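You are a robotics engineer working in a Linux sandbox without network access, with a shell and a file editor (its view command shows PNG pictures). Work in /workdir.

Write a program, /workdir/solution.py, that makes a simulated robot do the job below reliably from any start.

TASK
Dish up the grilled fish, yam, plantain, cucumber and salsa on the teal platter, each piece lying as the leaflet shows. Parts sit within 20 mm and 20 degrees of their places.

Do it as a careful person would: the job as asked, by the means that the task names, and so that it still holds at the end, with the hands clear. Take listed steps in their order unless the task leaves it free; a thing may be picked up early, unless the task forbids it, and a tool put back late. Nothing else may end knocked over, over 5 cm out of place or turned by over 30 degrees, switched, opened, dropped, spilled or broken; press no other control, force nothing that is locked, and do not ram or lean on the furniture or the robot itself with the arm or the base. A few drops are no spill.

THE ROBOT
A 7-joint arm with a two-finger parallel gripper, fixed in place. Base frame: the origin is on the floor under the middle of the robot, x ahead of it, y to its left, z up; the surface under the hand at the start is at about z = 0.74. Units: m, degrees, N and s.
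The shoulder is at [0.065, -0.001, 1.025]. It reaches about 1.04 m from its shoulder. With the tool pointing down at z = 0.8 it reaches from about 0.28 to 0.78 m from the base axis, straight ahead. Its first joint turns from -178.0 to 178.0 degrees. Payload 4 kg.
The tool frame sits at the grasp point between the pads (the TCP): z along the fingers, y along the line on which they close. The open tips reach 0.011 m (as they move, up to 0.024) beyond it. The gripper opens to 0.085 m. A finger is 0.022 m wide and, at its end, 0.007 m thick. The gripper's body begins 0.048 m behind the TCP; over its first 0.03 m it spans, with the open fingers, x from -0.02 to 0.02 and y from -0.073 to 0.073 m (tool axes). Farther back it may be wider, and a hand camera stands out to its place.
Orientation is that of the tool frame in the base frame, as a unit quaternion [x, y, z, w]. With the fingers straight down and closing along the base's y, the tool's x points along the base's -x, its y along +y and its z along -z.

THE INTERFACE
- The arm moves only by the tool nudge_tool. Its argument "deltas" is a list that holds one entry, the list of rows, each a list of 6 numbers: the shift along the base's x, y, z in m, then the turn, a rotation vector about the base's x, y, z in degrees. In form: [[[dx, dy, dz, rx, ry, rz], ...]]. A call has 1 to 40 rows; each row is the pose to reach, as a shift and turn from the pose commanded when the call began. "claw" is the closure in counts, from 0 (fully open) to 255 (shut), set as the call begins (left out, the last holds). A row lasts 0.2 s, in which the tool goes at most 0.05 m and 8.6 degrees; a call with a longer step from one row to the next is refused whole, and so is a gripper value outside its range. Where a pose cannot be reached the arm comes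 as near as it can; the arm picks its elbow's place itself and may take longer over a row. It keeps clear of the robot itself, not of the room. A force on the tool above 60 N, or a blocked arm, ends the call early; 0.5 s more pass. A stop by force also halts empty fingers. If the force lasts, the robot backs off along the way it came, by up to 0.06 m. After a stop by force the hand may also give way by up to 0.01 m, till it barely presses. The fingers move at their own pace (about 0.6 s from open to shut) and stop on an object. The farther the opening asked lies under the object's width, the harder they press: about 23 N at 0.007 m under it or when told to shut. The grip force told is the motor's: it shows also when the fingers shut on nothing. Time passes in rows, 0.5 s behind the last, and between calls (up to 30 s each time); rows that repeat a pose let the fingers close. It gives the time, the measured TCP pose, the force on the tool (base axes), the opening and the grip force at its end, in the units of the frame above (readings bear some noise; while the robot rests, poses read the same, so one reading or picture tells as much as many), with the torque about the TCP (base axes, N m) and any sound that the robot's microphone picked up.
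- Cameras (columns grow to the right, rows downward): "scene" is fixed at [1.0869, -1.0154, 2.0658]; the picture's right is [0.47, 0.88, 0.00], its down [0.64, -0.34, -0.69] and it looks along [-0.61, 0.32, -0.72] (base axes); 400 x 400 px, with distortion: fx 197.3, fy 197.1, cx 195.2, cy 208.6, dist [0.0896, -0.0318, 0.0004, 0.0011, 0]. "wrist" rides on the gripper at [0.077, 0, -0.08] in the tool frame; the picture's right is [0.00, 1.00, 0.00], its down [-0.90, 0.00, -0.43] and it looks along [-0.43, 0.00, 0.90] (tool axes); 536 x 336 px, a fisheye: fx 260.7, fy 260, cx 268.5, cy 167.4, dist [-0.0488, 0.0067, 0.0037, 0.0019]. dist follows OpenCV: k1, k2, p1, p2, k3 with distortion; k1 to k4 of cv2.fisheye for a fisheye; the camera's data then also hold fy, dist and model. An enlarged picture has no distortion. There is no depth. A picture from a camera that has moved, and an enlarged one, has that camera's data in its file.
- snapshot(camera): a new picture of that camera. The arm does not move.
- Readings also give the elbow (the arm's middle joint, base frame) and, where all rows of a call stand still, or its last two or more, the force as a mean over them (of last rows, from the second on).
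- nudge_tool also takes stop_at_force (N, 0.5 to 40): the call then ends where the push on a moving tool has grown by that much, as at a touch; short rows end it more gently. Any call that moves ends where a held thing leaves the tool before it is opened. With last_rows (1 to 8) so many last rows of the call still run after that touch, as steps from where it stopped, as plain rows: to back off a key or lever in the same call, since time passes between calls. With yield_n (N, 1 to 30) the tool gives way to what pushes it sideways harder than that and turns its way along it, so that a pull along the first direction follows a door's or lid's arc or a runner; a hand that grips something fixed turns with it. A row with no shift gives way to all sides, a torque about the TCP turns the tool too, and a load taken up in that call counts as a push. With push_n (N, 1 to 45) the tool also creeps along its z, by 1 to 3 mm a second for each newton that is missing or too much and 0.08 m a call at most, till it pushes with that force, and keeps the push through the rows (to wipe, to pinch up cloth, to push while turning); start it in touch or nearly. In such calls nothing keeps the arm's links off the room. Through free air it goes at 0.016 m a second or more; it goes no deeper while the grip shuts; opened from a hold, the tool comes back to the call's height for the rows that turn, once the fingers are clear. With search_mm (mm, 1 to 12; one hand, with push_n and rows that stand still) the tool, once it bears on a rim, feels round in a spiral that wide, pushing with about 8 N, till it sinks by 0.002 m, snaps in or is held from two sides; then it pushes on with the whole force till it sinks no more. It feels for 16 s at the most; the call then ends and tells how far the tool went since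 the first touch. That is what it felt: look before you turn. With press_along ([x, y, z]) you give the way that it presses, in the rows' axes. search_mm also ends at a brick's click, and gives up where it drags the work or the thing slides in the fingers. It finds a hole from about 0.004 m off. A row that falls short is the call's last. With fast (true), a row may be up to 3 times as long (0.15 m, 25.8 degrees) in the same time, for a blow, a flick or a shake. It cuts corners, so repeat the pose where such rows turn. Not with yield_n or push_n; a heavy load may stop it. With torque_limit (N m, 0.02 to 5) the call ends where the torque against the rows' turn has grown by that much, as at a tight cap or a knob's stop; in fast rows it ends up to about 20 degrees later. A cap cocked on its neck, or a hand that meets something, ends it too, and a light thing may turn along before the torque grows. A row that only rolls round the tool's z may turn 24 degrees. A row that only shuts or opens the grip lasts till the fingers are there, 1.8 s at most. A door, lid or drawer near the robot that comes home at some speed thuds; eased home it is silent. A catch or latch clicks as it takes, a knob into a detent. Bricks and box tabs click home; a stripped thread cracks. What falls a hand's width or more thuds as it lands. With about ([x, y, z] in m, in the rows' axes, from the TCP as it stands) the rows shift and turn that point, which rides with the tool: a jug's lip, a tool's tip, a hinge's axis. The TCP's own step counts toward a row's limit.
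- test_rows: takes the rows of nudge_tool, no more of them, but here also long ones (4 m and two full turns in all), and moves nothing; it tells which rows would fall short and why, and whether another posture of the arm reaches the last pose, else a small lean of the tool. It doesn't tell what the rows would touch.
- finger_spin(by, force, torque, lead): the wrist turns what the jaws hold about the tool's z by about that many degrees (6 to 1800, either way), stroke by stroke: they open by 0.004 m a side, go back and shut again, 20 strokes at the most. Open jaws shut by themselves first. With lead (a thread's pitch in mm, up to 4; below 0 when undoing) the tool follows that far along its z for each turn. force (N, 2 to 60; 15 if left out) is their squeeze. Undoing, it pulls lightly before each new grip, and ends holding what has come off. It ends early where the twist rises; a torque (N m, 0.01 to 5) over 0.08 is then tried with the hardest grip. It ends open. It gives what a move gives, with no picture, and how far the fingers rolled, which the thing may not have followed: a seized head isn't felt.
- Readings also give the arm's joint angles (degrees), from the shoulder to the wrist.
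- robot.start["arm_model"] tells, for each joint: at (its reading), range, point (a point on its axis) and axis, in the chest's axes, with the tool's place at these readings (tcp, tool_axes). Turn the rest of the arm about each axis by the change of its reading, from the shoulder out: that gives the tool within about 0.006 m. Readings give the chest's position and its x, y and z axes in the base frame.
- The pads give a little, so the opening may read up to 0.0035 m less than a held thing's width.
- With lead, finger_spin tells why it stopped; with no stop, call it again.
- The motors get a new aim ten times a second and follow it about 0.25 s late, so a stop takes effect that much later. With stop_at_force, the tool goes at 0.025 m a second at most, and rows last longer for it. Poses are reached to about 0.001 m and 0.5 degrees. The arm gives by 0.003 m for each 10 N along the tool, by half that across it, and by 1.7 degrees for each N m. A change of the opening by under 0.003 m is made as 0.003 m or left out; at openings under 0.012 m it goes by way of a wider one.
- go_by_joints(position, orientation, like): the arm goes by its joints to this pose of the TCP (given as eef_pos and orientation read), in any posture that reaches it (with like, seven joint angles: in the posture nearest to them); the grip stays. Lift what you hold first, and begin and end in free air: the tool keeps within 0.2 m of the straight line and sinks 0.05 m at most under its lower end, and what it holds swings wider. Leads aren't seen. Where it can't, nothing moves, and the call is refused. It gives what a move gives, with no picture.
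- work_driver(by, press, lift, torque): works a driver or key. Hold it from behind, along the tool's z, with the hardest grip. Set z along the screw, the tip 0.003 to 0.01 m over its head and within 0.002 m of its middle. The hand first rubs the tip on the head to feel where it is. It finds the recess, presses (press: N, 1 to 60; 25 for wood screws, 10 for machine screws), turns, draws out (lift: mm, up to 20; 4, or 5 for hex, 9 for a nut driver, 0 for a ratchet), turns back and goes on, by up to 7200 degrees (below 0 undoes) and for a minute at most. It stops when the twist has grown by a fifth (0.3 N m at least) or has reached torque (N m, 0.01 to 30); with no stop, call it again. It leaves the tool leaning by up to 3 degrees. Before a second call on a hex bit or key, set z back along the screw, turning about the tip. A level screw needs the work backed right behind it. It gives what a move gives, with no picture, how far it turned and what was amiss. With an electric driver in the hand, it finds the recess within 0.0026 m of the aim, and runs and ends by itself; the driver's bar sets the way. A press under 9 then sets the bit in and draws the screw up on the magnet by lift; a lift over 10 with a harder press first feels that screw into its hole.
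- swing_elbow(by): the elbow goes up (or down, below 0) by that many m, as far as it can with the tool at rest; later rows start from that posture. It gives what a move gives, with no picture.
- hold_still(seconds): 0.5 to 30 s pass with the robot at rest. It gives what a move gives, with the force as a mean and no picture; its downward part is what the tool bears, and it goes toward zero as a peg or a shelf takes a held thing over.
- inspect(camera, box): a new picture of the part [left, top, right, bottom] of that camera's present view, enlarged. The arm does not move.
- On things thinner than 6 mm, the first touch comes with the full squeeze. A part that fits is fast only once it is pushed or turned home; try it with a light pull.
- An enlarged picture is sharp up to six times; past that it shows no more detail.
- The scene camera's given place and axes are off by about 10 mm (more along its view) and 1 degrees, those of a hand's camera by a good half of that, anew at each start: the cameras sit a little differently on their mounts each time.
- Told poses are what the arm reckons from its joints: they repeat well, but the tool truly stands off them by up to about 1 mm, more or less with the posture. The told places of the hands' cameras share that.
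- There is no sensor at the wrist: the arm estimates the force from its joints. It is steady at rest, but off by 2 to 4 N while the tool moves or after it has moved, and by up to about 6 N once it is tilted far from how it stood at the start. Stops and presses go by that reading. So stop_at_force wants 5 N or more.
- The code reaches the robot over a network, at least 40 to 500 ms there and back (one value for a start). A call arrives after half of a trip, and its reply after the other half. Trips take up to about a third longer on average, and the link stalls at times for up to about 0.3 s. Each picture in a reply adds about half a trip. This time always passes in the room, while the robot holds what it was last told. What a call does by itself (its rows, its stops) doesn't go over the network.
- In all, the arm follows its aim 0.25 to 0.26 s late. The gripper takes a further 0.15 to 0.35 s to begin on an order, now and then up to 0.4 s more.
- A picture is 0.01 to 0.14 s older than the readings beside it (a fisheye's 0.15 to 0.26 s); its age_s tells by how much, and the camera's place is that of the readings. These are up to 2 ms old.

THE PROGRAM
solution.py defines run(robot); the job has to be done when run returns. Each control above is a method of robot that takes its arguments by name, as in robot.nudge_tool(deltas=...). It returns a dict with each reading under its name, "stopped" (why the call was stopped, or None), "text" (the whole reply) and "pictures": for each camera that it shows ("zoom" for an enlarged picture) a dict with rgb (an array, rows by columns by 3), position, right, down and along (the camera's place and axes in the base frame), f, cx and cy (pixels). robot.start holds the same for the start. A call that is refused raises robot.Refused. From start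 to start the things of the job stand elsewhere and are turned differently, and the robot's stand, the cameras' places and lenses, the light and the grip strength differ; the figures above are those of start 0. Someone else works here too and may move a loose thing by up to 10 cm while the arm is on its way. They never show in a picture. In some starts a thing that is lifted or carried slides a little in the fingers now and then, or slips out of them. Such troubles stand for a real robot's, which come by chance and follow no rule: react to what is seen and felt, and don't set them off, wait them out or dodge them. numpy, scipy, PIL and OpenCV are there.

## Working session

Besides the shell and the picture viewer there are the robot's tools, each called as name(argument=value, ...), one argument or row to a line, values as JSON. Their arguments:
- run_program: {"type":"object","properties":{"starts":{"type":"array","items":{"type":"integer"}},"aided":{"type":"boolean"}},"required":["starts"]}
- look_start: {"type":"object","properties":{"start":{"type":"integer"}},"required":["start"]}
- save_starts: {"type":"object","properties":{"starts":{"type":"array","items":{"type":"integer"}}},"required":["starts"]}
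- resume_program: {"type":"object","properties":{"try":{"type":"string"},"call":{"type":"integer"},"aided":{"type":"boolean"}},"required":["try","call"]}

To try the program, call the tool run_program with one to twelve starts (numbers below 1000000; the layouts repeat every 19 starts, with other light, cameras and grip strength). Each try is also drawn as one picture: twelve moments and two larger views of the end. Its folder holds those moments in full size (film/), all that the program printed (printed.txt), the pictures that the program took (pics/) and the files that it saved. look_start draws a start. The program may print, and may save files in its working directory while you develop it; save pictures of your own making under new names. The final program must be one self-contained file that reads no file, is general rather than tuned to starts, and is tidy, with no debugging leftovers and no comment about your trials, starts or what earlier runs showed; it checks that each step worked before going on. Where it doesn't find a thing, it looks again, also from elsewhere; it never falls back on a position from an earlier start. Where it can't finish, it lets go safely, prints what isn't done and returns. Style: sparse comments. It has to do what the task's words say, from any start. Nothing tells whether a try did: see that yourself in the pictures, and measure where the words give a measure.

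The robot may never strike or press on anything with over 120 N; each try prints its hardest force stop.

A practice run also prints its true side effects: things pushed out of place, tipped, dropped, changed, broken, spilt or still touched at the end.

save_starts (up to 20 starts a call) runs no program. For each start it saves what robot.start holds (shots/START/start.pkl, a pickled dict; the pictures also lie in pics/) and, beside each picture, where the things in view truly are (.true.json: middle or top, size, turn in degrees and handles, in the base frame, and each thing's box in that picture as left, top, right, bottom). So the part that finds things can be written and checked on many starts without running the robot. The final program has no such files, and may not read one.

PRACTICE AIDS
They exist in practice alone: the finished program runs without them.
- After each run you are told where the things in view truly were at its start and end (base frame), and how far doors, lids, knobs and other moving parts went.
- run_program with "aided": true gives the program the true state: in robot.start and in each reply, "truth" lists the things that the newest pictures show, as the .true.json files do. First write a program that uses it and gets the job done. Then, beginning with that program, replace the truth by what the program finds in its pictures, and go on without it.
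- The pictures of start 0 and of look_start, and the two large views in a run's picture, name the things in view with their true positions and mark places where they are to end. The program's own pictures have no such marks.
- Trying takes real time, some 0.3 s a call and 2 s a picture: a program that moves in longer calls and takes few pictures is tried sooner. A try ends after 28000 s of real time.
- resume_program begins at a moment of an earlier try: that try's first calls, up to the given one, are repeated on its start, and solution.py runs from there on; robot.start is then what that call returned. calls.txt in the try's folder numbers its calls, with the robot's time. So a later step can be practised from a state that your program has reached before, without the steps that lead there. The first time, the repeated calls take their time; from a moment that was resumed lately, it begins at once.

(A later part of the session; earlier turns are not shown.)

```bash
cd /workdir; cat src/a_model.py src/b_vision.py
```

```text
"""Dish up fish, salsa, cucumber, plantain and yam on the teal platter as the leaflet shows.

Lengths are in m and angles in degrees. A pose on the table is (x, y, yaw).
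"""
from collections import Counter
from contextlib import suppress
from dataclasses import dataclass, field, replace
from itertools import product, takewhile

import cv2
import numpy as np
from scipy.optimize import least_squares
from scipy.spatial.transform import Rotation

TABLE_Z = 0.74
RING = (0.1115, 0.0)
RING_RADIUS, POT_RIM_RADIUS = 0.0305, 0.0275

# The leaflet's steps, in the platter's frame: x toward the ring. A fish's x runs from head to tail.
RECIPE = (
    [("fish", (-0.061, y, 0.0)) for y in (0.0385, -0.0385)]
    + [("salsa", (*RING, 0.0))]
    + [("cucumber", (0.066, y, 0.0)) for y in (0.047, -0.047)]
    + [("plantain", (x, -0.095, 52.0)) for x in (-0.118, -0.059, 0.0, 0.059, 0.118)]
    + [("yam", (x, 0.0945, 0.0)) for x in (-0.1065, -0.0355, 0.0355, 0.1065)]
)
NEEDED = Counter(kind for kind, _ in RECIPE)


def wrap(angle, period=360.0):
    return (angle + period / 2) % period - period / 2


def unit(angle):
    return np.stack([np.cos(np.radians(angle)), np.sin(np.radians(angle))], -1)


def turned(points, yaw):
    c, s = unit(yaw)
    return np.asarray(points, float) @ np.array([[c, s], [-s, c]])


def to_world(pose, points):
    return turned(points, pose[2]) + pose[:2]


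def to_local(pose, points):
    return turned(np.asarray(points) - pose[:2], -pose[2])


def at_height(points, z):
    points = np.asarray(points, float)
    return np.concatenate([points, np.broadcast_to(z, points.shape[:-1])[..., None]], -1)


def resampled(corners, spacing):
    loop = np.vstack([corners, corners[:1]])
    along = np.r_[0, np.cumsum(np.linalg.norm(np.diff(loop, axis=0), axis=1))]
    stops = np.linspace(0, along[-1], 4 * int(along[-1] / spacing / 4), endpoint=False)
    return np.c_[np.interp(stops, along, loop[:, 0]), np.interp(stops, along, loop[:, 1])]


def oval(length, width):
    return resampled(unit(np.arange(0, 360, 3)) * [length / 2, width / 2], 0.003)


def rounded_box(length, width, radius, spacing=0.006):
    arcs = [np.sign(unit(a + 45)) * [length / 2 - radius, width / 2 - radius]
            + radius * unit(np.arange(a, a + 91, 10)) for a in (0, 90, 180, 270)]
    return resampled(np.vstack(arcs), spacing)


def fish_outline():
    x = [87.5, 79, 66, 56, 46, 34, 20, 3, -17, -35, -52, -66, -78, -84, -87.5]
    y = [19.5, 18, 11.5, 7.5, 9.5, 15.5, 22, 26.5, 28.5, 27.5, 24, 18.5, 11, 5.5, 0]
    side = np.c_[x, y] / 1000
    return resampled(np.vstack([side, side[-2::-1] * [1, -1], [[0.083, 0]]]), 0.004)


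def normals(outline):
    tangent = np.roll(outline, -1, 0) - np.roll(outline, 1, 0)
    return tangent[:, ::-1] * [1, -1] / np.linalg.norm(tangent, axis=1, keepdims=True)


@dataclass
class Shape:
    outline: np.ndarray
    height: float
    edge_z: float          # height of the outline that the camera sees
    period: float          # turn after which it looks the same; 0 if round
    floor: float = 0.0     # dishes: height of the floor
    wall: float = 0.0      # dishes: how far the wall slopes inward
    least: float = 0.0     # food: the edge score that it takes to believe in a new piece
    width: float = 0.0     # food: between the pads
    squeeze: float = 0.0035  # food: how far under that width the fingers are sent
    tender: bool = False   # food: takes only the lightest grip
    grip_x: float = 0.0
    tip_z: float = 0.004   # food: height of the fingertips in the grip


FOOD = {
    "fish": Shape(fish_outline(), 0.023, 0.010, 360, least=0.55, width=0.056, squeeze=0.0023, tender=True,
                  grip_x=-0.015, tip_z=0.002),
    "salsa": Shape(oval(0.058, 0.058), 0.042, 0.0405, 0, least=0.48, width=0.0575, tip_z=0.019),
    "cucumber": Shape(oval(0.034, 0.034), 0.016, 0.016, 0, least=0.55, width=0.034, squeeze=0.0045),
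    "plantain": Shape(oval(0.052, 0.029), 0.017, 0.016, 180, least=0.55, width=0.029),
    "yam": Shape(oval(0.046, 0.046), 0.018, 0.017, 0, least=0.48, width=0.046),
    "cucumber on edge": Shape(rounded_box(0.034, 0.016, 0.001, 0.002), 0.034, 0.017, 180, least=0.66, tip_z=0.009),
    "plantain on edge": Shape(rounded_box(0.052, 0.017, 0.001, 0.002), 0.029, 0.0145, 180, least=0.66, tip_z=0.006),
    "yam on edge": Shape(rounded_box(0.046, 0.018, 0.001, 0.002), 0.046, 0.023, 180, least=0.66, tip_z=0.014),
}
ON_EDGE = " on edge"
DISHES = {
    "platter": Shape(rounded_box(0.358, 0.268, 0.042), 0.018, 0.016, 180, floor=0.006, wall=0.009),
    "white tray": Shape(rounded_box(0.225, 0.310, 0.018), 0.013, 0.012, 180, floor=0.004),
    "red tray": Shape(rounded_box(0.225, 0.310, 0.018), 0.013, 0.012, 180, floor=0.004),
}
SHAPES = {**FOOD, **DISHES}

# The leaflet stands on its front edge, which gives its pose, and leans back toward +y.
LEAFLET_HALF, LEAFLET_DEPTH, LEAFLET_HEIGHT, LEAFLET_SLOPE = 0.21, 0.193, 0.265, 1.8


def inside(outline, point):
    """Distance of the point from the outline, positive within."""
    return cv2.pointPolygonTest(outline.astype(np.float32), tuple(map(float, point)), True)


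# ---------------------------------------------------------------- seeing

def tip_reach(opening):
    """How far the fingertips stand beyond the TCP."""
    return np.sqrt(0.057 ** 2 - (opening / 2 - 0.005) ** 2) - 0.032


def sample(image, pixels):
    flat = pixels.reshape(-1, pixels.shape[-2], 2).astype(np.float32)
    found = cv2.remap(image, flat, None, cv2.INTER_LINEAR)
    return found.reshape(pixels.shape[:-1] + image.shape[2:])


class View:
    """A picture of the hand's camera. The mount corrects its told place: shift and turn."""

    def __init__(self, picture, reading, mount):
        self.picture = picture
        self.rgb = np.ascontiguousarray(picture["rgb"][..., :3])
        self.tool_at = np.array(reading["eef_pos"])
        self.tool_axes = Rotation.from_quat(reading["orientation"]).as_matrix()
        self.opening = reading["gripper_width"]
        self.aim(mount)

    def aim(self, mount):
        told = np.array([self.picture[axis] for axis in ("right", "down", "along")])
        self.origin = self.picture["position"] + mount[:3] @ told
        self.axes = Rotation.from_rotvec(mount[3:6]).as_matrix() @ told

    def grain(self, z):
        """Size of a pixel at this height under the camera."""
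        return abs(self.origin[2] - z) / self.picture["f"]

    def project(self, points):
        lens = self.picture
        ray = (points - self.origin) @ self.axes.T
        across = np.hypot(ray[..., 0], ray[..., 1]) + 1e-12
        angle = np.minimum(np.arctan2(across, ray[..., 2]), 1.4)
        bent = angle * np.polyval([*lens["dist"][::-1], 1], angle ** 2) / across
        return ray[..., :2] * bent[..., None] * [lens["f"], lens["fy"]] + [lens["cx"], lens["cy"]]

    def sees(self, points, pixels=None):
        """Which points lie in the picture and not behind the gripper."""
        pixels = self.project(points) if pixels is None else pixels
        rows, columns = self.rgb.shape[:2]
        x, y = pixels[..., 0] - columns / 2, pixels[..., 1] - rows / 2
        seen = (np.hypot(x, y) < columns / 2 - 8) & (np.abs(y) < rows / 2 - 3)
        eye = (self.origin - self.tool_at) @ self.tool_axes
        ray = (points - self.origin) @ self.tool_axes
        for face in (0.013, 0.007, 0.0, -0.006, -0.012):
            scale = (face - eye[0]) / np.minimum(ray[..., 0], -1e-6)
            side = np.abs(eye[1] + scale * ray[..., 1]) - self.opening / 2
            behind = tip_reach(self.opening) - eye[2] - scale * ray[..., 2]
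            finger = (behind > -0.003) & (side > -0.003) & (side < 0.013 + 0.4 * behind)
            seen &= ~(finger | (behind > 0.045))
        return seen


class Plan:
    """A square of a level plane as a view shows it, from straight above."""

    def __init__(self, view, centre, half, z, cell):
        steps = np.arange(-round(half / cell), round(half / cell) + 1) * cell
        self.corner, self.cell = np.asarray(centre[:2]) + steps[0], cell
        points = at_height(np.stack(np.meshgrid(steps, steps), -1) + centre[:2], z)
        pixels = view.project(points)
        self.seen = view.sees(points, pixels)
        self.grain = view.grain(z)
        blur = max(0.4, 0.45 * cell / self.grain)
        self.rgb = sample(cv2.GaussianBlur(view.rgb.astype(np.float32), (0, 0), blur), pixels)

    def cells(self, points):
        return (points - self.corner) / self.cell

    def edges(self, lightness, faint):
        """Edge strength (0 to 1) times the doubled direction, as two channels."""
        spread = max(0.0009, 0.55 * self.grain)
        lab = cv2.cvtColor(self.rgb / 255, cv2.COLOR_RGB2Lab) * np.float32([lightness, 1, 1])
        lab = cv2.GaussianBlur(lab, (0, 0), spread / self.cell) * (spread / self.cell / 8)
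        gx, gy = cv2.Sobel(lab, -1, 1, 0), cv2.Sobel(lab, -1, 0, 1)
        xx, yy, xy = (gx * gx).sum(2), (gy * gy).sum(2), (gx * gy).sum(2)
        strength = np.sqrt(xx + yy) + 1e-6
        crest = np.maximum(strength - 0.8 * cv2.GaussianBlur(strength, (0, 0), 0.003 / self.cell), 0)
        crest *= cv2.erode(self.seen.astype(np.uint8), np.ones((3, 3)))
        return np.dstack([xx - yy, 2 * xy]) * (crest / (crest + faint) / strength ** 2)[..., None]


def tints(rgb):
    """Redness, yellowness and brightness."""
    logs = np.log(rgb + 8)
    return logs[..., 0] - logs[..., 1], logs[..., 1] - logs[..., 2], rgb.max(-1)


def doubled(directions):
    x, y = directions[..., 0], directions[..., 1]
    return np.stack([x * x - y * y, 2 * x * y], -1)


def silhouette(view, shape, pose, base):
    """The outline of a slice on edge, as the view casts it on the level of its middle."""
    length, thickness = shape.outline.max(0)
    along, up = (unit(np.arange(0, 360, 10)) * [length, shape.height / 2]).T
    slant = turned(pose[:2] - view.origin[:2], -pose[2]) / (view.origin[2] - base - shape.edge_z)
    face = np.outer(along, [1, 0]) + np.outer(up, slant)
    return resampled(cv2.convexHull(np.float32([*(face - [0, thickness]), *(face + [0, thickness])]))[:, 0], 0.002)


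def fit_outline(view, kind, pose, base, spans):
    """Lay a shape that stands at height base onto the edges near pose.

    Gives the pose, how well the edges follow it (0 to 1) and the share of it that is in view.
    """
    shape, pose = SHAPES[kind], np.array(pose, float)
    z = base + shape.edge_z
    size = np.linalg.norm(shape.outline, axis=1).max()
    dish = kind in DISHES
    plan = Plan(view, pose, size + 1.5 * spans[0] + 0.02, z, 0.0015 if dish else 0.001)
    edges = plan.edges(0, 0.5) if dish else plan.edges(0.6, 0.3)
    points = silhouette(view, shape, pose, base) if kind.endswith(ON_EDGE) else shape.outline
    outward, shift = normals(points), np.zeros_like(points)
    if kind == "salsa":
        points, outward = np.vstack([points, 0.87 * points]), np.vstack([outward, outward])
        shift = np.zeros_like(points)
    elif kind in ("plantain", "yam"):
        # The foot shows on the side that faces the camera.
        toward = (view.origin[:2] - pose[:2]) * (shape.edge_z - 0.001) / (view.origin[2] - base)
        near = turned(outward, pose[2]) @ toward > 0.3 * np.linalg.norm(toward)
        points, outward = np.vstack([points, points[near]]), np.vstack([outward, outward[near]])
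        shift = np.vstack([shift, np.tile(toward, (near.sum(), 1))])
    seen = view.sees(at_height(to_world(pose, points) + shift, z))
    if seen.mean() < 0.1:
        return pose, 0.0, seen.mean()
    points, outward, shift = points[seen], outward[seen], shift[seen]
    grid = np.linspace(-1, 1, 9)
    moves = np.stack(np.meshgrid(grid, grid), -1).reshape(-1, 2)
    first = pose.copy()
    for span in spans:
        trials = []
        for turn in grid * np.degrees(span / size) if shape.period else [0.0]:
            places = pose[:2] + span * moves
            cells = plan.cells(turned(points, pose[2] + turn) + shift + places[:, None])
            match = (sample(edges, cells) * doubled(turned(outward, pose[2] + turn))).sum(-1).mean(-1)
            merit = match - 2 * np.linalg.norm(places - first[:2], axis=1) * dish
            best = np.argmax(merit)
            trials.append((merit[best], match[best], *places[best], pose[2] + turn))
        _, score, *pose = max(trials)
        pose = np.array(pose)
    if kind == "salsa":
        centre, contrast = fit_circle(view, pose, POT_RIM_RADIUS, z, 0.004)
        if contrast > 0.4:
            pose[:2] = centre
    return pose, score, seen.mean()


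def end_for_end(fish):
    """The pose of a fish with its body in the same place and its head at the other end."""
    return np.r_[to_world(fish, [-0.035, 0]), fish[2] + 180]


def colour_of(view, kind, pose, base):
    """Median tints within a piece."""
    shape = FOOD[kind]
    within = np.vstack([shape.outline * share for share in (0.25, 0.45, 0.65)])
    points = at_height(to_world(pose, within), base + shape.edge_z)
    return np.median(tints(np.float32(sample(view.rgb, view.project(points)[None])[0])), axis=1)


def has_ends(view, kind, pose, base):
    """Whether the colour changes beyond both ends of a slice on edge, as it doesn't along a gap."""
    shape = FOOD[kind]
    spots = np.outer([-1, 0, 1], [shape.outline[:, 0].max() + 0.012, 0])[:, None] + patch(0, 0, -0.004, 0.004, 0.001)
    red, yellow, bright = tints(np.float32(sample(view.rgb, view.project(
        at_height(to_world(pose, spots), base + shape.edge_z)))))
    colours = np.median([red, yellow, np.log(bright + 8) / 3], axis=2)
    return np.linalg.norm(np.diff(colours), axis=0).min() > 0.12


def could_be(kind, red, yellow, bright):
    glare = bright > 222
    if kind == "fish":
        return (red > 0.15 - 0.1 * glare) & (red < 0.65) & (yellow > 0.2 - 0.12 * glare) & (bright > 45)
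    if kind == "salsa":
        return (red > 0.25 - 0.15 * glare) & (bright > 70)
    if kind == "cucumber on edge":
        return (red < 0.03) & (yellow > 0.05) & (bright < 150)
    if kind == "cucumber":
        return (red < 0.07) & (yellow - red > 0.02 - 0.04 * glare) & (bright > 100)
    if kind == "plantain on edge":
        return (red < 0.6) & (yellow > 0.45) & (bright > 100)
    if kind == "plantain":
        return (red < 0.6) & (yellow > 0.25 - 0.19 * glare) & (bright > 100)
    return (red > -0.1) & (red < 0.18) & (yellow > 0.04 - 0.05 * glare) & (yellow < 0.48) & (bright > 110)


def stamp(points, values, radius):
    """A correlation kernel with these values at these cells."""
    kernel = np.zeros((2 * radius + 1, 2 * radius + 1), np.float32)
    cells = np.round(points).astype(int) + radius
    np.add.at(kernel, (cells[:, 1], cells[:, 0]), values)
    return kernel


def correlate(image, kernel):
    return cv2.filter2D(np.float32(image), -1, kernel, borderType=cv2.BORDER_CONSTANT)


def candidates(view, kind, centre, half, base):
    """Rough poses at which edges and colour suggest a piece of this kind."""
    shape = FOOD[kind]
    cell = 0.003 if kind == "fish" else 0.002
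    plan = Plan(view, centre, half, base + shape.edge_z, cell)
    edges = plan.edges(0.6, 0.3)
    colour = could_be(kind, *tints(plan.rgb)) & plan.seen
    colour = cv2.blur(np.float32(colour), (round(0.02 / cell),) * 2) > 0.45
    radius = int(np.linalg.norm(shape.outline, axis=1).max() / cell) + 2
    yaws = np.arange(0, shape.period or 1, 6 if kind == "fish" else 15)
    scores = []
    for yaw in yaws:
        cells = turned(shape.outline, yaw) / cell
        weights = doubled(turned(normals(shape.outline), yaw)) / len(cells)
        scores.append(sum(correlate(edges[..., i], stamp(cells, weights[:, i], radius)) for i in (0, 1)))
    best = np.max(scores, 0) * colour
    peaks = np.argwhere((best == cv2.dilate(best, np.ones((11, 11)))) & (best > 0.2))
    peaks = sorted(map(tuple, peaks), key=lambda peak: -best[peak])[:14]
    return [np.r_[plan.corner + cell * np.array(peak[::-1]), yaws[np.argmax([s[peak] for s in scores])]]
            for peak in peaks]


def dish_colour(kind, red, yellow, bright):
    if kind == "platter":
        return (red < 0.03) & (yellow < 0.17) & (bright < 175)
    if kind == "white tray":
        return (red < 0.12) & (yellow < 0.19) & (bright > 125)
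    return red - yellow > 0.1


def mosaic(views, z, tests):
    """Join the views into a map of each colour test: 1 where it holds, -1 where not, 0 unseen."""
    centre = np.mean([view.origin for view in views], axis=0)
    plans = [Plan(view, centre, 0.8, z, 0.004) for view in views]
    count = np.maximum(np.sum([plan.seen for plan in plans], 0), 1)
    colours = [tints(plan.rgb) for plan in plans]
    maps = [sum(plan.seen * (2.0 * test(*colour) - 1) for plan, colour in zip(plans, colours)) / count
            for test in tests]
    return plans[0], maps


def best_pose(plan, parts, yaws):
    """The pose at which the parts (map, points, weight) score most, and that score."""
    radius = int(max(np.linalg.norm(points, axis=1).max() for _, points, _ in parts) / plan.cell) + 2
    found = []
    for yaw in yaws:
        score = sum(correlate(image, stamp(turned(points, yaw) / plan.cell, weight / len(points), radius))
                    for image, points, weight in parts)
        _, top, _, cell = cv2.minMaxLoc(score)
        found.append((top, *(plan.corner + plan.cell * np.array(cell)), yaw))
    score, *pose = max(found)
    return np.array(pose), score


def find_dish(views, kind, table_z):
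    shape = DISHES[kind]
    plan, (colour,) = mosaic(views, table_z + shape.edge_z, [lambda *tint: dish_colour(kind, *tint)])
    outward = normals(shape.outline)
    within = np.vstack([shape.outline - depth * outward for depth in (0.004, 0.01, 0.02, 0.04)])
    around = np.vstack([shape.outline + depth * outward for depth in (0.005, 0.011)])
    return best_pose(plan, [(colour, within, 0.55), (colour, around, -0.45)], np.arange(0, 180, 3))


def patch(x0, x1, y0, y1, spacing=0.005):
    grid = np.meshgrid(np.arange(x0, x1 + 1e-6, spacing), np.arange(y0, y1 + 1e-6, spacing))
    return np.stack(grid, -1).reshape(-1, 2)


def find_leaflet(views, table_z, behind):
    """Look for its pale foot and the two dark pictures over it; it faces away from behind."""
    plan, (grey, dark) = mosaic(views, table_z + 0.006, [lambda red, yellow, _: red + yellow < 0.36,
                                                        lambda _, __, bright: bright < 85])
    half = LEAFLET_HALF
    ends = np.vstack([patch(-half - 0.03, -half - 0.01, 0, 0.015), patch(half + 0.01, half + 0.03, 0, 0.015)])
    pictures = np.vstack([patch(-0.15, -0.04, 0.04, 0.1), patch(0.05, 0.15, 0.03, 0.11)])
    margins = np.vstack([patch(-half, half, 0.003, 0.008), patch(-0.005, 0.015, 0.01, 0.1)])
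    parts = [(grey, patch(-half, half, 0.004, 0.02), 0.2), (grey, patch(-half, half, -0.02, -0.008), -0.2),
             (grey, ends, -0.1), (dark, pictures, 0.3), (dark, margins, -0.2)]
    return best_pose(plan, parts, behind - 90 + np.arange(-60, 61, 2))


def fit_circle(view, centre, radius, z, span):
    """The centre, near this one, around which a thin bright or dark circle stands out most, and how much."""
    centres = centre[:2] + patch(-span, span, -span, span, 0.0005)
    circles = unit(np.arange(0, 360, 6)) * (radius + np.array([-0.004, 0, 0.004]))[:, None, None]
    seen = view.sees(at_height(centre[:2] + circles, z)).all(0)
    if seen.mean() < 0.4:
        return centre[:2], 0.0
    points = at_height(centres[:, None, None] + circles[:, seen], z)
    inner, middle, outer = np.log(sample(np.float32(view.rgb[..., 1]), view.project(points)) + 8).swapaxes(0, 1)
    ridge = np.minimum(middle - inner, middle - outer)
    furrow = np.minimum(inner - middle, outer - middle)
    contrast = np.maximum(np.tanh(3 * ridge).mean(-1), np.tanh(3 * furrow).mean(-1))
    return centres[np.argmax(contrast)], contrast.max()
```

```bash
cd /workdir; cat src/c_table.py src/e_arm.py
```

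```text
# ---------------------------------------------------------------- what is known of the table

CREDIT = 0.12  # evidence that a piece is spared where it is expected


@dataclass(eq=False)
class Piece:
    kind: str
    pose: np.ndarray
    lift: float = 0.0      # how high it has come to lie on something else
    grain: float = np.inf  # size of a pixel in the view that gave the pose
    merit: float = 0.0     # by how much its best sighting passed the least score
    gauged: bool = True    # whether its lift is known
    slack: float = 0.0     # how much narrower it has proved than its kind
    sightings: list = field(default_factory=list)
    misses: list = field(default_factory=list)  # hand poses that failed to take it

    @property
    def food(self):
        return self.kind.removesuffix(ON_EDGE)

    @property
    def upright(self):
        return self.kind != self.food

    @property
    def faint(self):
        return self.merit < 0 or self.upright

    @property
    def stuck(self):
        return len(self.misses) >= (3 if self.lift else 5)

    def distance(self, point):
        return np.linalg.norm(self.pose[:2] - point[:2])

    def covers(self, point):
        return inside(FOOD[self.kind].outline, to_local(self.pose, point[:2])) > -0.006

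    def clashes(self, other):
        """Whether the two can't both be there."""
        stacked = self.kind != other.kind and abs(self.lift - other.lift) > 0.005
        if stacked and self.distance(other.pose) > 0.012:
            return False
        return self.covers(other.pose) or other.covers(self.pose)


@dataclass
class Table:
    z: float = TABLE_Z
    mount: np.ndarray = field(default_factory=lambda: np.zeros(6))
    dishes: dict = field(default_factory=dict)
    leaflet: np.ndarray = None
    pieces: list = field(default_factory=list)
    upset: set = field(default_factory=set)  # kinds of which a piece may no longer lie flat
    tried: list = field(default_factory=list)  # where faint pieces were reached for

    def base(self, point):
        """Height of what a piece at this point lies on."""
        return self.z + max([0] + [DISHES[kind].floor for kind, pose in self.dishes.items()
                                   if inside(DISHES[kind].outline, to_local(pose, point[:2])) > 0])

    def foot(self, piece):
        return self.base(piece.pose) + piece.lift

    def off_dishes(self, point):
        return -max(inside(DISHES[kind].outline, to_local(pose, point[:2])) for kind, pose in self.dishes.items())

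    def doubtful(self):
        """The pieces off the dishes that only one view has shown."""
        return [piece for piece in self.pieces if len(piece.sightings) == 1 and self.off_dishes(piece.pose) > 0]

    def missing(self):
        return NEEDED - Counter(piece.food for piece in self.pieces)

    def slot(self, place):
        platter = self.dishes["platter"]
        return np.r_[to_world(platter, place[:2]), platter[2] + place[2]]

    def obstacles(self, without=None):
        """Points on everything that stands up from the table."""
        clouds = [np.zeros((0, 3))]
        for piece in self.pieces:
            if piece is not without:
                shape, base = FOOD[piece.kind], self.foot(piece)
                for share, z in ((1, shape.edge_z / 2), (1, shape.edge_z), (0.8, shape.height), (0.4, shape.height)):
                    clouds.append(at_height(to_world(piece.pose, share * shape.outline), base + z))
        for kind, pose in self.dishes.items():
            shape = DISHES[kind]
            halfway = (shape.height + shape.floor) / 2
            for inset, z in ((0, halfway), (0, shape.height), (0.004, shape.height), (0.004 + shape.wall / 2, halfway)):
                clouds.append(at_height(to_world(pose, shape.outline - inset * normals(shape.outline)), self.z + z))
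        if self.leaflet is not None:
            half, margin = LEAFLET_HALF + 0.012, 0.01
            top = patch(-half, half, -margin, LEAFLET_DEPTH + margin, 0.012)
            heights = np.minimum(LEAFLET_SLOPE * (top[:, 1] + margin), LEAFLET_HEIGHT) + margin
            clouds.append(at_height(to_world(self.leaflet, top), self.z + heights))
            ends = np.abs(top[:, 0]) > half - 0.01
            for share in np.arange(0.1, 1, 0.1):
                clouds.append(at_height(to_world(self.leaflet, top[ends]), self.z + share * heights[ends]))
        return np.vstack(clouds)

    def locate(self, kind, views):
        """Find a dish anew in these views; tells whether it was found."""
        rough, score = find_dish(views, kind, self.z)
        fits = [fit_outline(view, kind, rough, self.z, (0.018, 0.005, 0.0015)) for view in views]
        pose, edges, share = max(fits, key=lambda fit: fit[1] * fit[2] ** 2)
        if score < 0.4 or edges < 0.25 or share < 0.35:
            return False
        if kind in self.dishes:
            pose[2] = self.dishes[kind][2] + wrap(pose[2] - self.dishes[kind][2], 180)
        elif kind == "platter":
            floor = self.z + DISHES[kind].floor
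            this, other = [max(fit_circle(view, end, RING_RADIUS, floor, 0.008)[1] for view in views)
                           for end in to_world(pose, [RING, np.negative(RING)])]
            if abs(this - other) < 0.25:
                return False
            pose[2] += 180 * (other > this)
        self.dishes[kind] = pose
        return True

    def carry_along(self, kind, old):
        """Move the pieces on a dish with it, if it has plainly left its old pose."""
        new, outline = self.dishes[kind], DISHES[kind].outline
        if np.abs(to_world(new, outline) - to_world(old, outline)).max() > 0.008:
            for piece in self.pieces:
                place = to_local(old, piece.pose[:2])
                if inside(outline, place) > 0:
                    piece.pose = np.r_[to_world(new, place), piece.pose[2] + new[2] - old[2]]
                    piece.grain = np.inf

    def shifted(self, kind, view, least_share=0.3):
        """Whether the view shows that the dish is no longer where it was."""
        _, edges, share = fit_outline(view, kind, self.dishes[kind], self.z, (0.002,))
        return share > least_share and edges < 0.17

    def moved(self, piece, view):
        """Whether the view shows that the piece is no longer where it was."""
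        pose, edges, share = fit_outline(view, piece.kind, piece.pose, self.foot(piece), (0.003, 0.001))
        return share > 0.3 and (edges < 0.25 or piece.distance(pose) > 0.004)

    def in_sight(self, view, piece):
        shape, pose = FOOD[piece.kind], piece.pose
        z = self.foot(piece) + shape.edge_z
        ray = np.linspace(view.origin, (*pose[:2], z), 40)
        if piece.distance(view.origin) > (0.55 if piece.upright else 1.1) * (view.origin[2] - z):
            return False
        if self.leaflet is not None:
            x, y = to_local(self.leaflet, ray[:, :2]).T
            top = self.z + np.minimum(LEAFLET_SLOPE * (y + 0.01), LEAFLET_HEIGHT + 0.01)
            if np.any((np.abs(x) < LEAFLET_HALF + 0.015) & (y < LEAFLET_DEPTH) & (ray[:, 2] < top)):
                return False
        return view.sees(at_height(to_world(pose, shape.outline), z)).mean() > 0.85

    def seeds(self, view, forms):
        """Rough guesses at pieces of these kinds and lifts."""
        half = 1.3 * (view.origin[2] - self.z)
        return [Piece(kind, pose, lift) for kind, lift in forms
                for pose in candidates(view, kind, view.origin, half, self.z + 0.004 + lift)]

    def detect(self, view, seeds, credit):
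        """The pieces that the view shows at these seeds."""
        for seed in seeds:
            kind, base = seed.kind, self.foot(seed)
            if not self.in_sight(view, seed) or self.off_dishes(seed.pose) > 0.2 or radius_of(seed.pose) < 0.17:
                continue
            pose, score, _ = fit_outline(view, kind, seed.pose, base, (0.008, 0.003, 0.001))
            merit = score - FOOD[kind].least
            if merit + credit < 0 or not could_be(kind, *colour_of(view, kind, pose, base)):
                continue
            if kind == "fish" and score < fit_outline(view, kind, end_for_end(pose), base, (0.008, 0.002))[1]:
                continue
            if not seed.upright or has_ends(view, kind, pose, base):
                yield Piece(kind, pose, seed.lift, view.grain(base), merit, gauged=kind not in self.upset)

    def recognise(self, view, found, known):
        """The best of the found pieces that can all be there, each merged into the known one that it is."""
        kept, shown = [], []
        for seen in sorted(found, key=lambda piece: -piece.merit):
            if any(map(seen.clashes, kept)):
                continue
            kept.append(seen)
            piece = next((piece for piece in known if piece.kind == seen.kind and piece not in shown
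                          and piece.distance(seen.pose) < 0.024), seen)
            centre = at_height(seen.pose[:2], self.foot(seen) + FOOD[seen.kind].edge_z)
            ray = centre - view.origin
            pose = np.r_[(centre + ray * (piece.lift - seen.lift) / ray[2])[:2], seen.pose[2]]
            if seen.grain < 1.3 * piece.grain or piece.distance(pose) > 0.004:
                piece.pose, piece.grain = pose, seen.grain
            piece.merit = max(piece.merit, seen.merit)
            piece.sightings.append((view, view.project(centre)))
            shown.append(piece)
        return shown

    def update(self, view):
        """Bring the pieces in line with a view; gives those that it shows."""
        known = self.pieces
        sure = [piece for piece in known if not piece.faint]
        on_edge = [(kind + ON_EDGE, 0) for kind in sorted(self.upset) if kind + ON_EDGE in FOOD]
        upright = list(self.detect(view, self.seeds(view, on_edge), 0))
        found = [*self.detect(view, self.seeds(view, [(kind, 0) for kind in NEEDED]), 0),
                 *self.detect(view, sure, CREDIT)]
        found = [piece for piece in found
                 if not any(rival.merit > max(piece.merit, 0.06) and rival.clashes(piece) for rival in upright)]
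        shown = self.recognise(view, found, known)
        self.pieces = shown + [piece for piece in sure if piece not in shown
                               and not self.in_sight(view, piece) and not any(map(piece.clashes, shown))]
        for kind in sorted(self.upset & set(self.missing())):
            faint = [piece for piece in known if piece.food == kind and piece.faint and piece not in shown]
            shown += self.add_strays(view, kind, faint, [piece for piece in upright if piece.food == kind])
        return [piece for piece in shown if piece in self.pieces]

    def add_strays(self, view, kind, known, upright):
        """Add the likeliest pieces that lie badly, where no sure one does; gives those that the view shows."""
        found = [*upright, *self.detect(view, known + self.seeds(view, [(kind, 0), (kind, 0.016)]), CREDIT)]
        found = [piece for piece in found if not any(map(piece.clashes, self.pieces))]
        for piece in found:
            piece.merit -= 0.04 * (piece.lift > 0) + 0.06 * sum(piece.distance(spot) < 0.015 for spot in self.tried)
        shown = self.recognise(view, [piece for piece in found if piece.merit > -1.4 * CREDIT], known)
        unseen = [piece for piece in known if piece not in shown and not any(map(piece.clashes, self.pieces + shown))]
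        for piece in unseen:
            piece.merit = min(piece.merit, 0) - 0.04 * self.in_sight(view, piece)
        strays = shown + [piece for piece in unseen if piece.merit > -2 * CREDIT]
        self.pieces += sorted(strays, key=lambda piece: -piece.merit)[:self.missing()[kind]]
        return shown

    def triangulate(self, piece):
        """Take a piece's place and lift from its sightings; tells whether they came from sides enough apart."""
        centre = at_height(piece.pose[:2], self.foot(piece) + FOOD[piece.kind].edge_z)
        rays = np.reshape([view.origin - centre for view, _ in piece.sightings], (-1, 3))
        rays /= np.linalg.norm(rays, axis=1, keepdims=True)
        if np.min(rays @ rays.T, initial=1) > np.cos(np.radians(30)):
            return False
        centre = least_squares(lambda point: np.ravel([view.project(point) - pixel for view, pixel in piece.sightings]),
                               centre, x_scale=0.001).x
        lift = centre[2] - self.base(centre) - FOOD[piece.kind].edge_z
        piece.pose[:2], piece.lift = centre[:2], min(lift, 0.045) * (lift > 0.003)
        return True

    def calibrate(self):
        """Find the camera's mount and the table's height at which all sightings of each piece agree."""
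        marks = [piece for piece in self.pieces if len(piece.sightings) > 1]
        views = list({id(view): view for piece in marks for view, _ in piece.sightings}.values())
        heights = np.array([self.base(piece.pose) - self.z + FOOD[piece.kind].edge_z for piece in marks])
        scale = np.array([0.005, 0.005, 0.01, 0.01, 0.01, 0.01, 0.001])

        def misfit(values):
            for view in views:
                view.aim(values[:6] * scale[:6])
            points = at_height(values[7:].reshape(-1, 2) / 1000, TABLE_Z + values[6] * scale[6] + heights)
            errors = [view.project(point) - pixel for point, piece in zip(points, marks)
                      for view, pixel in piece.sightings]
            return np.r_[0.5 * values[:7], np.ravel(errors)]

        guess = np.r_[np.r_[self.mount, self.z - TABLE_Z] / scale, 1000 * np.ravel([p.pose[:2] for p in marks])]
        values = least_squares(misfit, guess, loss="soft_l1", f_scale=0.7, max_nfev=25).x
        misfit(values)
        self.mount, self.z = values[:6] * scale[:6], TABLE_Z + values[6] * scale[6]
        for piece, place in zip(marks, values[7:].reshape(-1, 2)):
            piece.pose[:2] = place / 1000

# ---------------------------------------------------------------- moving

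class Setback(Exception):
    """A step didn't work."""


def eased(start, corners, step):
    """Poses that ease from corner to corner, and the number of the corner that each leads to."""
    poses, legs = [], []
    for leg, corner in enumerate(corners):
        steps = steps_between(start, corner, step, 170 * step)
        if steps > 0.05 or leg == 0:
            count = int(np.ceil(steps)) + 2
            shares = np.cumsum(np.minimum(np.minimum(np.arange(count) + 1, count - np.arange(count)), 3))
            poses += [start + (corner - start) * share / shares[-1] for share in shares] + [corner]
            legs += [leg] * (count + 1)
            start = corner
    return poses + [corners[-1]], legs + [len(corners) - 1]


class Arm:
    def __init__(self, robot):
        self.robot = robot
        self.reading = robot.start
        self.commanded = self.at
        self.heading = azimuth(self.at) + self.reading["joint angles"][6]
        self.heading = self.pose[3]

    @property
    def at(self):
        return np.array(self.reading["eef_pos"])

    @property
    def opening(self):
        return self.reading["gripper_width"]

    @property
    def gripping(self):
        return self.reading["gripper_force"] > 1.2

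    @property
    def elbow_askew(self):
        return abs(self.reading["joint angles"][2]) > 45

    @property
    def wound_up(self):
        """Whether the elbow hangs low or the wrist has flipped over."""
        _, shoulder, upper_arm, _, forearm, wrist, _ = self.reading["joint angles"]
        return (shoulder > 55 and abs(upper_arm) > 55) or wrist < -45 or (wrist < 0 and abs(forearm) > 75)

    @property
    def pose(self):
        x, y, z = Rotation.from_quat(self.reading["orientation"]).as_matrix().T
        heading = np.degrees(np.arctan2(y[0], -y[1]))
        return np.r_[self.at, self.heading + wrap(heading - self.heading), np.degrees(np.arctan2(x[2], -z[2]))]

    def send(self, poses, **options):
        """One call through these poses; tells whether it ran to its end."""
        back = Rotation.from_quat(self.reading["orientation"]).inv()
        rows = [[*(pose[:3] - self.commanded), *(Rotation.from_matrix(hand_axes(pose)) * back).as_rotvec(degrees=True)]
                for pose in poses]
        self.reading = self.robot.nudge_tool(deltas=[np.round(rows, 5).tolist()], **options)
        self.heading = self.pose[3]
        arrived = not self.reading["stopped"] and np.linalg.norm(self.at - poses[-1][:3]) < 0.006
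        self.commanded = 0.7 * poses[-1][:3] + 0.3 * self.at if arrived else self.at
        return arrived

    def move(self, corners, step=0.04, opening=None):
        """Go through the corners and come to rest at the last."""
        options = {} if opening is None else {"claw": claw_for(opening)}
        shortfalls = 0
        while True:
            poses, legs = eased(self.pose, corners, step)
            count = min(sum(1 for _ in takewhile(lambda pose: abs(pose[3] - self.heading) < 160, poses)), 40)
            if self.send(poses[:count], **options):
                if count == len(poses):
                    return
            elif self.reading["stopped"] or shortfalls == 3:
                raise Setback(f"the arm stopped short ({self.reading['stopped'] or 'out of reach'})")
            else:
                shortfalls += 1
                count = 1 + np.argmin([steps_between(self.pose, pose, 0.04, 7) for pose in poses[:count]])
                self.raise_elbow()
            corners = corners[legs[count - 1]:]

    def raise_elbow(self):
        self.reading = self.robot.swing_elbow(by=0.2)

    def unwind(self, hand):
        """Go by the joints to this pose, in the plain posture with the elbow on top."""
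        angle = azimuth(hand)
        with suppress(self.robot.Refused):
            self.reading = self.robot.go_by_joints(
                position=hand[:3].tolist(), orientation=Rotation.from_matrix(hand_axes(hand)).as_quat().tolist(),
                like=[angle, 10, 0, 80, 0, 70, hand[3] - angle])
            self.commanded, self.heading = self.at, hand[3]

    def lower(self, goal, allowance):
        """Go gently down to the goal; tells whether nothing was in the way before the last allowance."""
        met = np.inf
        for _ in range(3):
            start = np.r_[self.at, goal[3:]]
            self.send(np.linspace(start, goal, min(int((start[2] - goal[2]) / 0.0035) + 3, 40))[1:], stop_at_force=6)
            left = self.at[2] - goal[2]
            if left < allowance or abs(left - met) < 0.002:
                break
            met = left
            self.move([self.pose + 0.005 * UP])
        return left < allowance

    def stroke(self, claw):
        self.reading = self.robot.nudge_tool(deltas=[[[0.0] * 6]], claw=claw)
        return self.opening

    def rehearse(self, wide, near):
        """In free air, find the count at which a stroke from wide ends surely under its aim.

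        The fingers go by whole millimetres. Where they end over the aim on a piece, they follow up with a jerk.
        Shutting them shifts those steps, which helps if the stroke could end on either of two.
        """
        for _ in range(6):
            ends = []
            for claw in range(near - 2, near + 2):
                ends.append(self.stroke(claw))
                self.stroke(wide)
                if ends[0] - ends[-1] > 0.0005:
                    break
            if np.mean(ends[-2:]) - OPEN * (1 - claw / 255) > 0.00025:
                break
            self.stroke(255)
            self.stroke(wide)
        return claw

    def grip(self, claw, tries):
        """Close to this count, and farther only while nothing is felt; tells whether a piece is held."""
        for more in range(tries):
            self.stroke(claw + 10 * more)
            if self.reading["gripper_force"] > 1.7:
                return True
        return False


def claw_for(opening):
    return int(np.clip(round(255 * (1 - opening / OPEN)), 0, 255))
```

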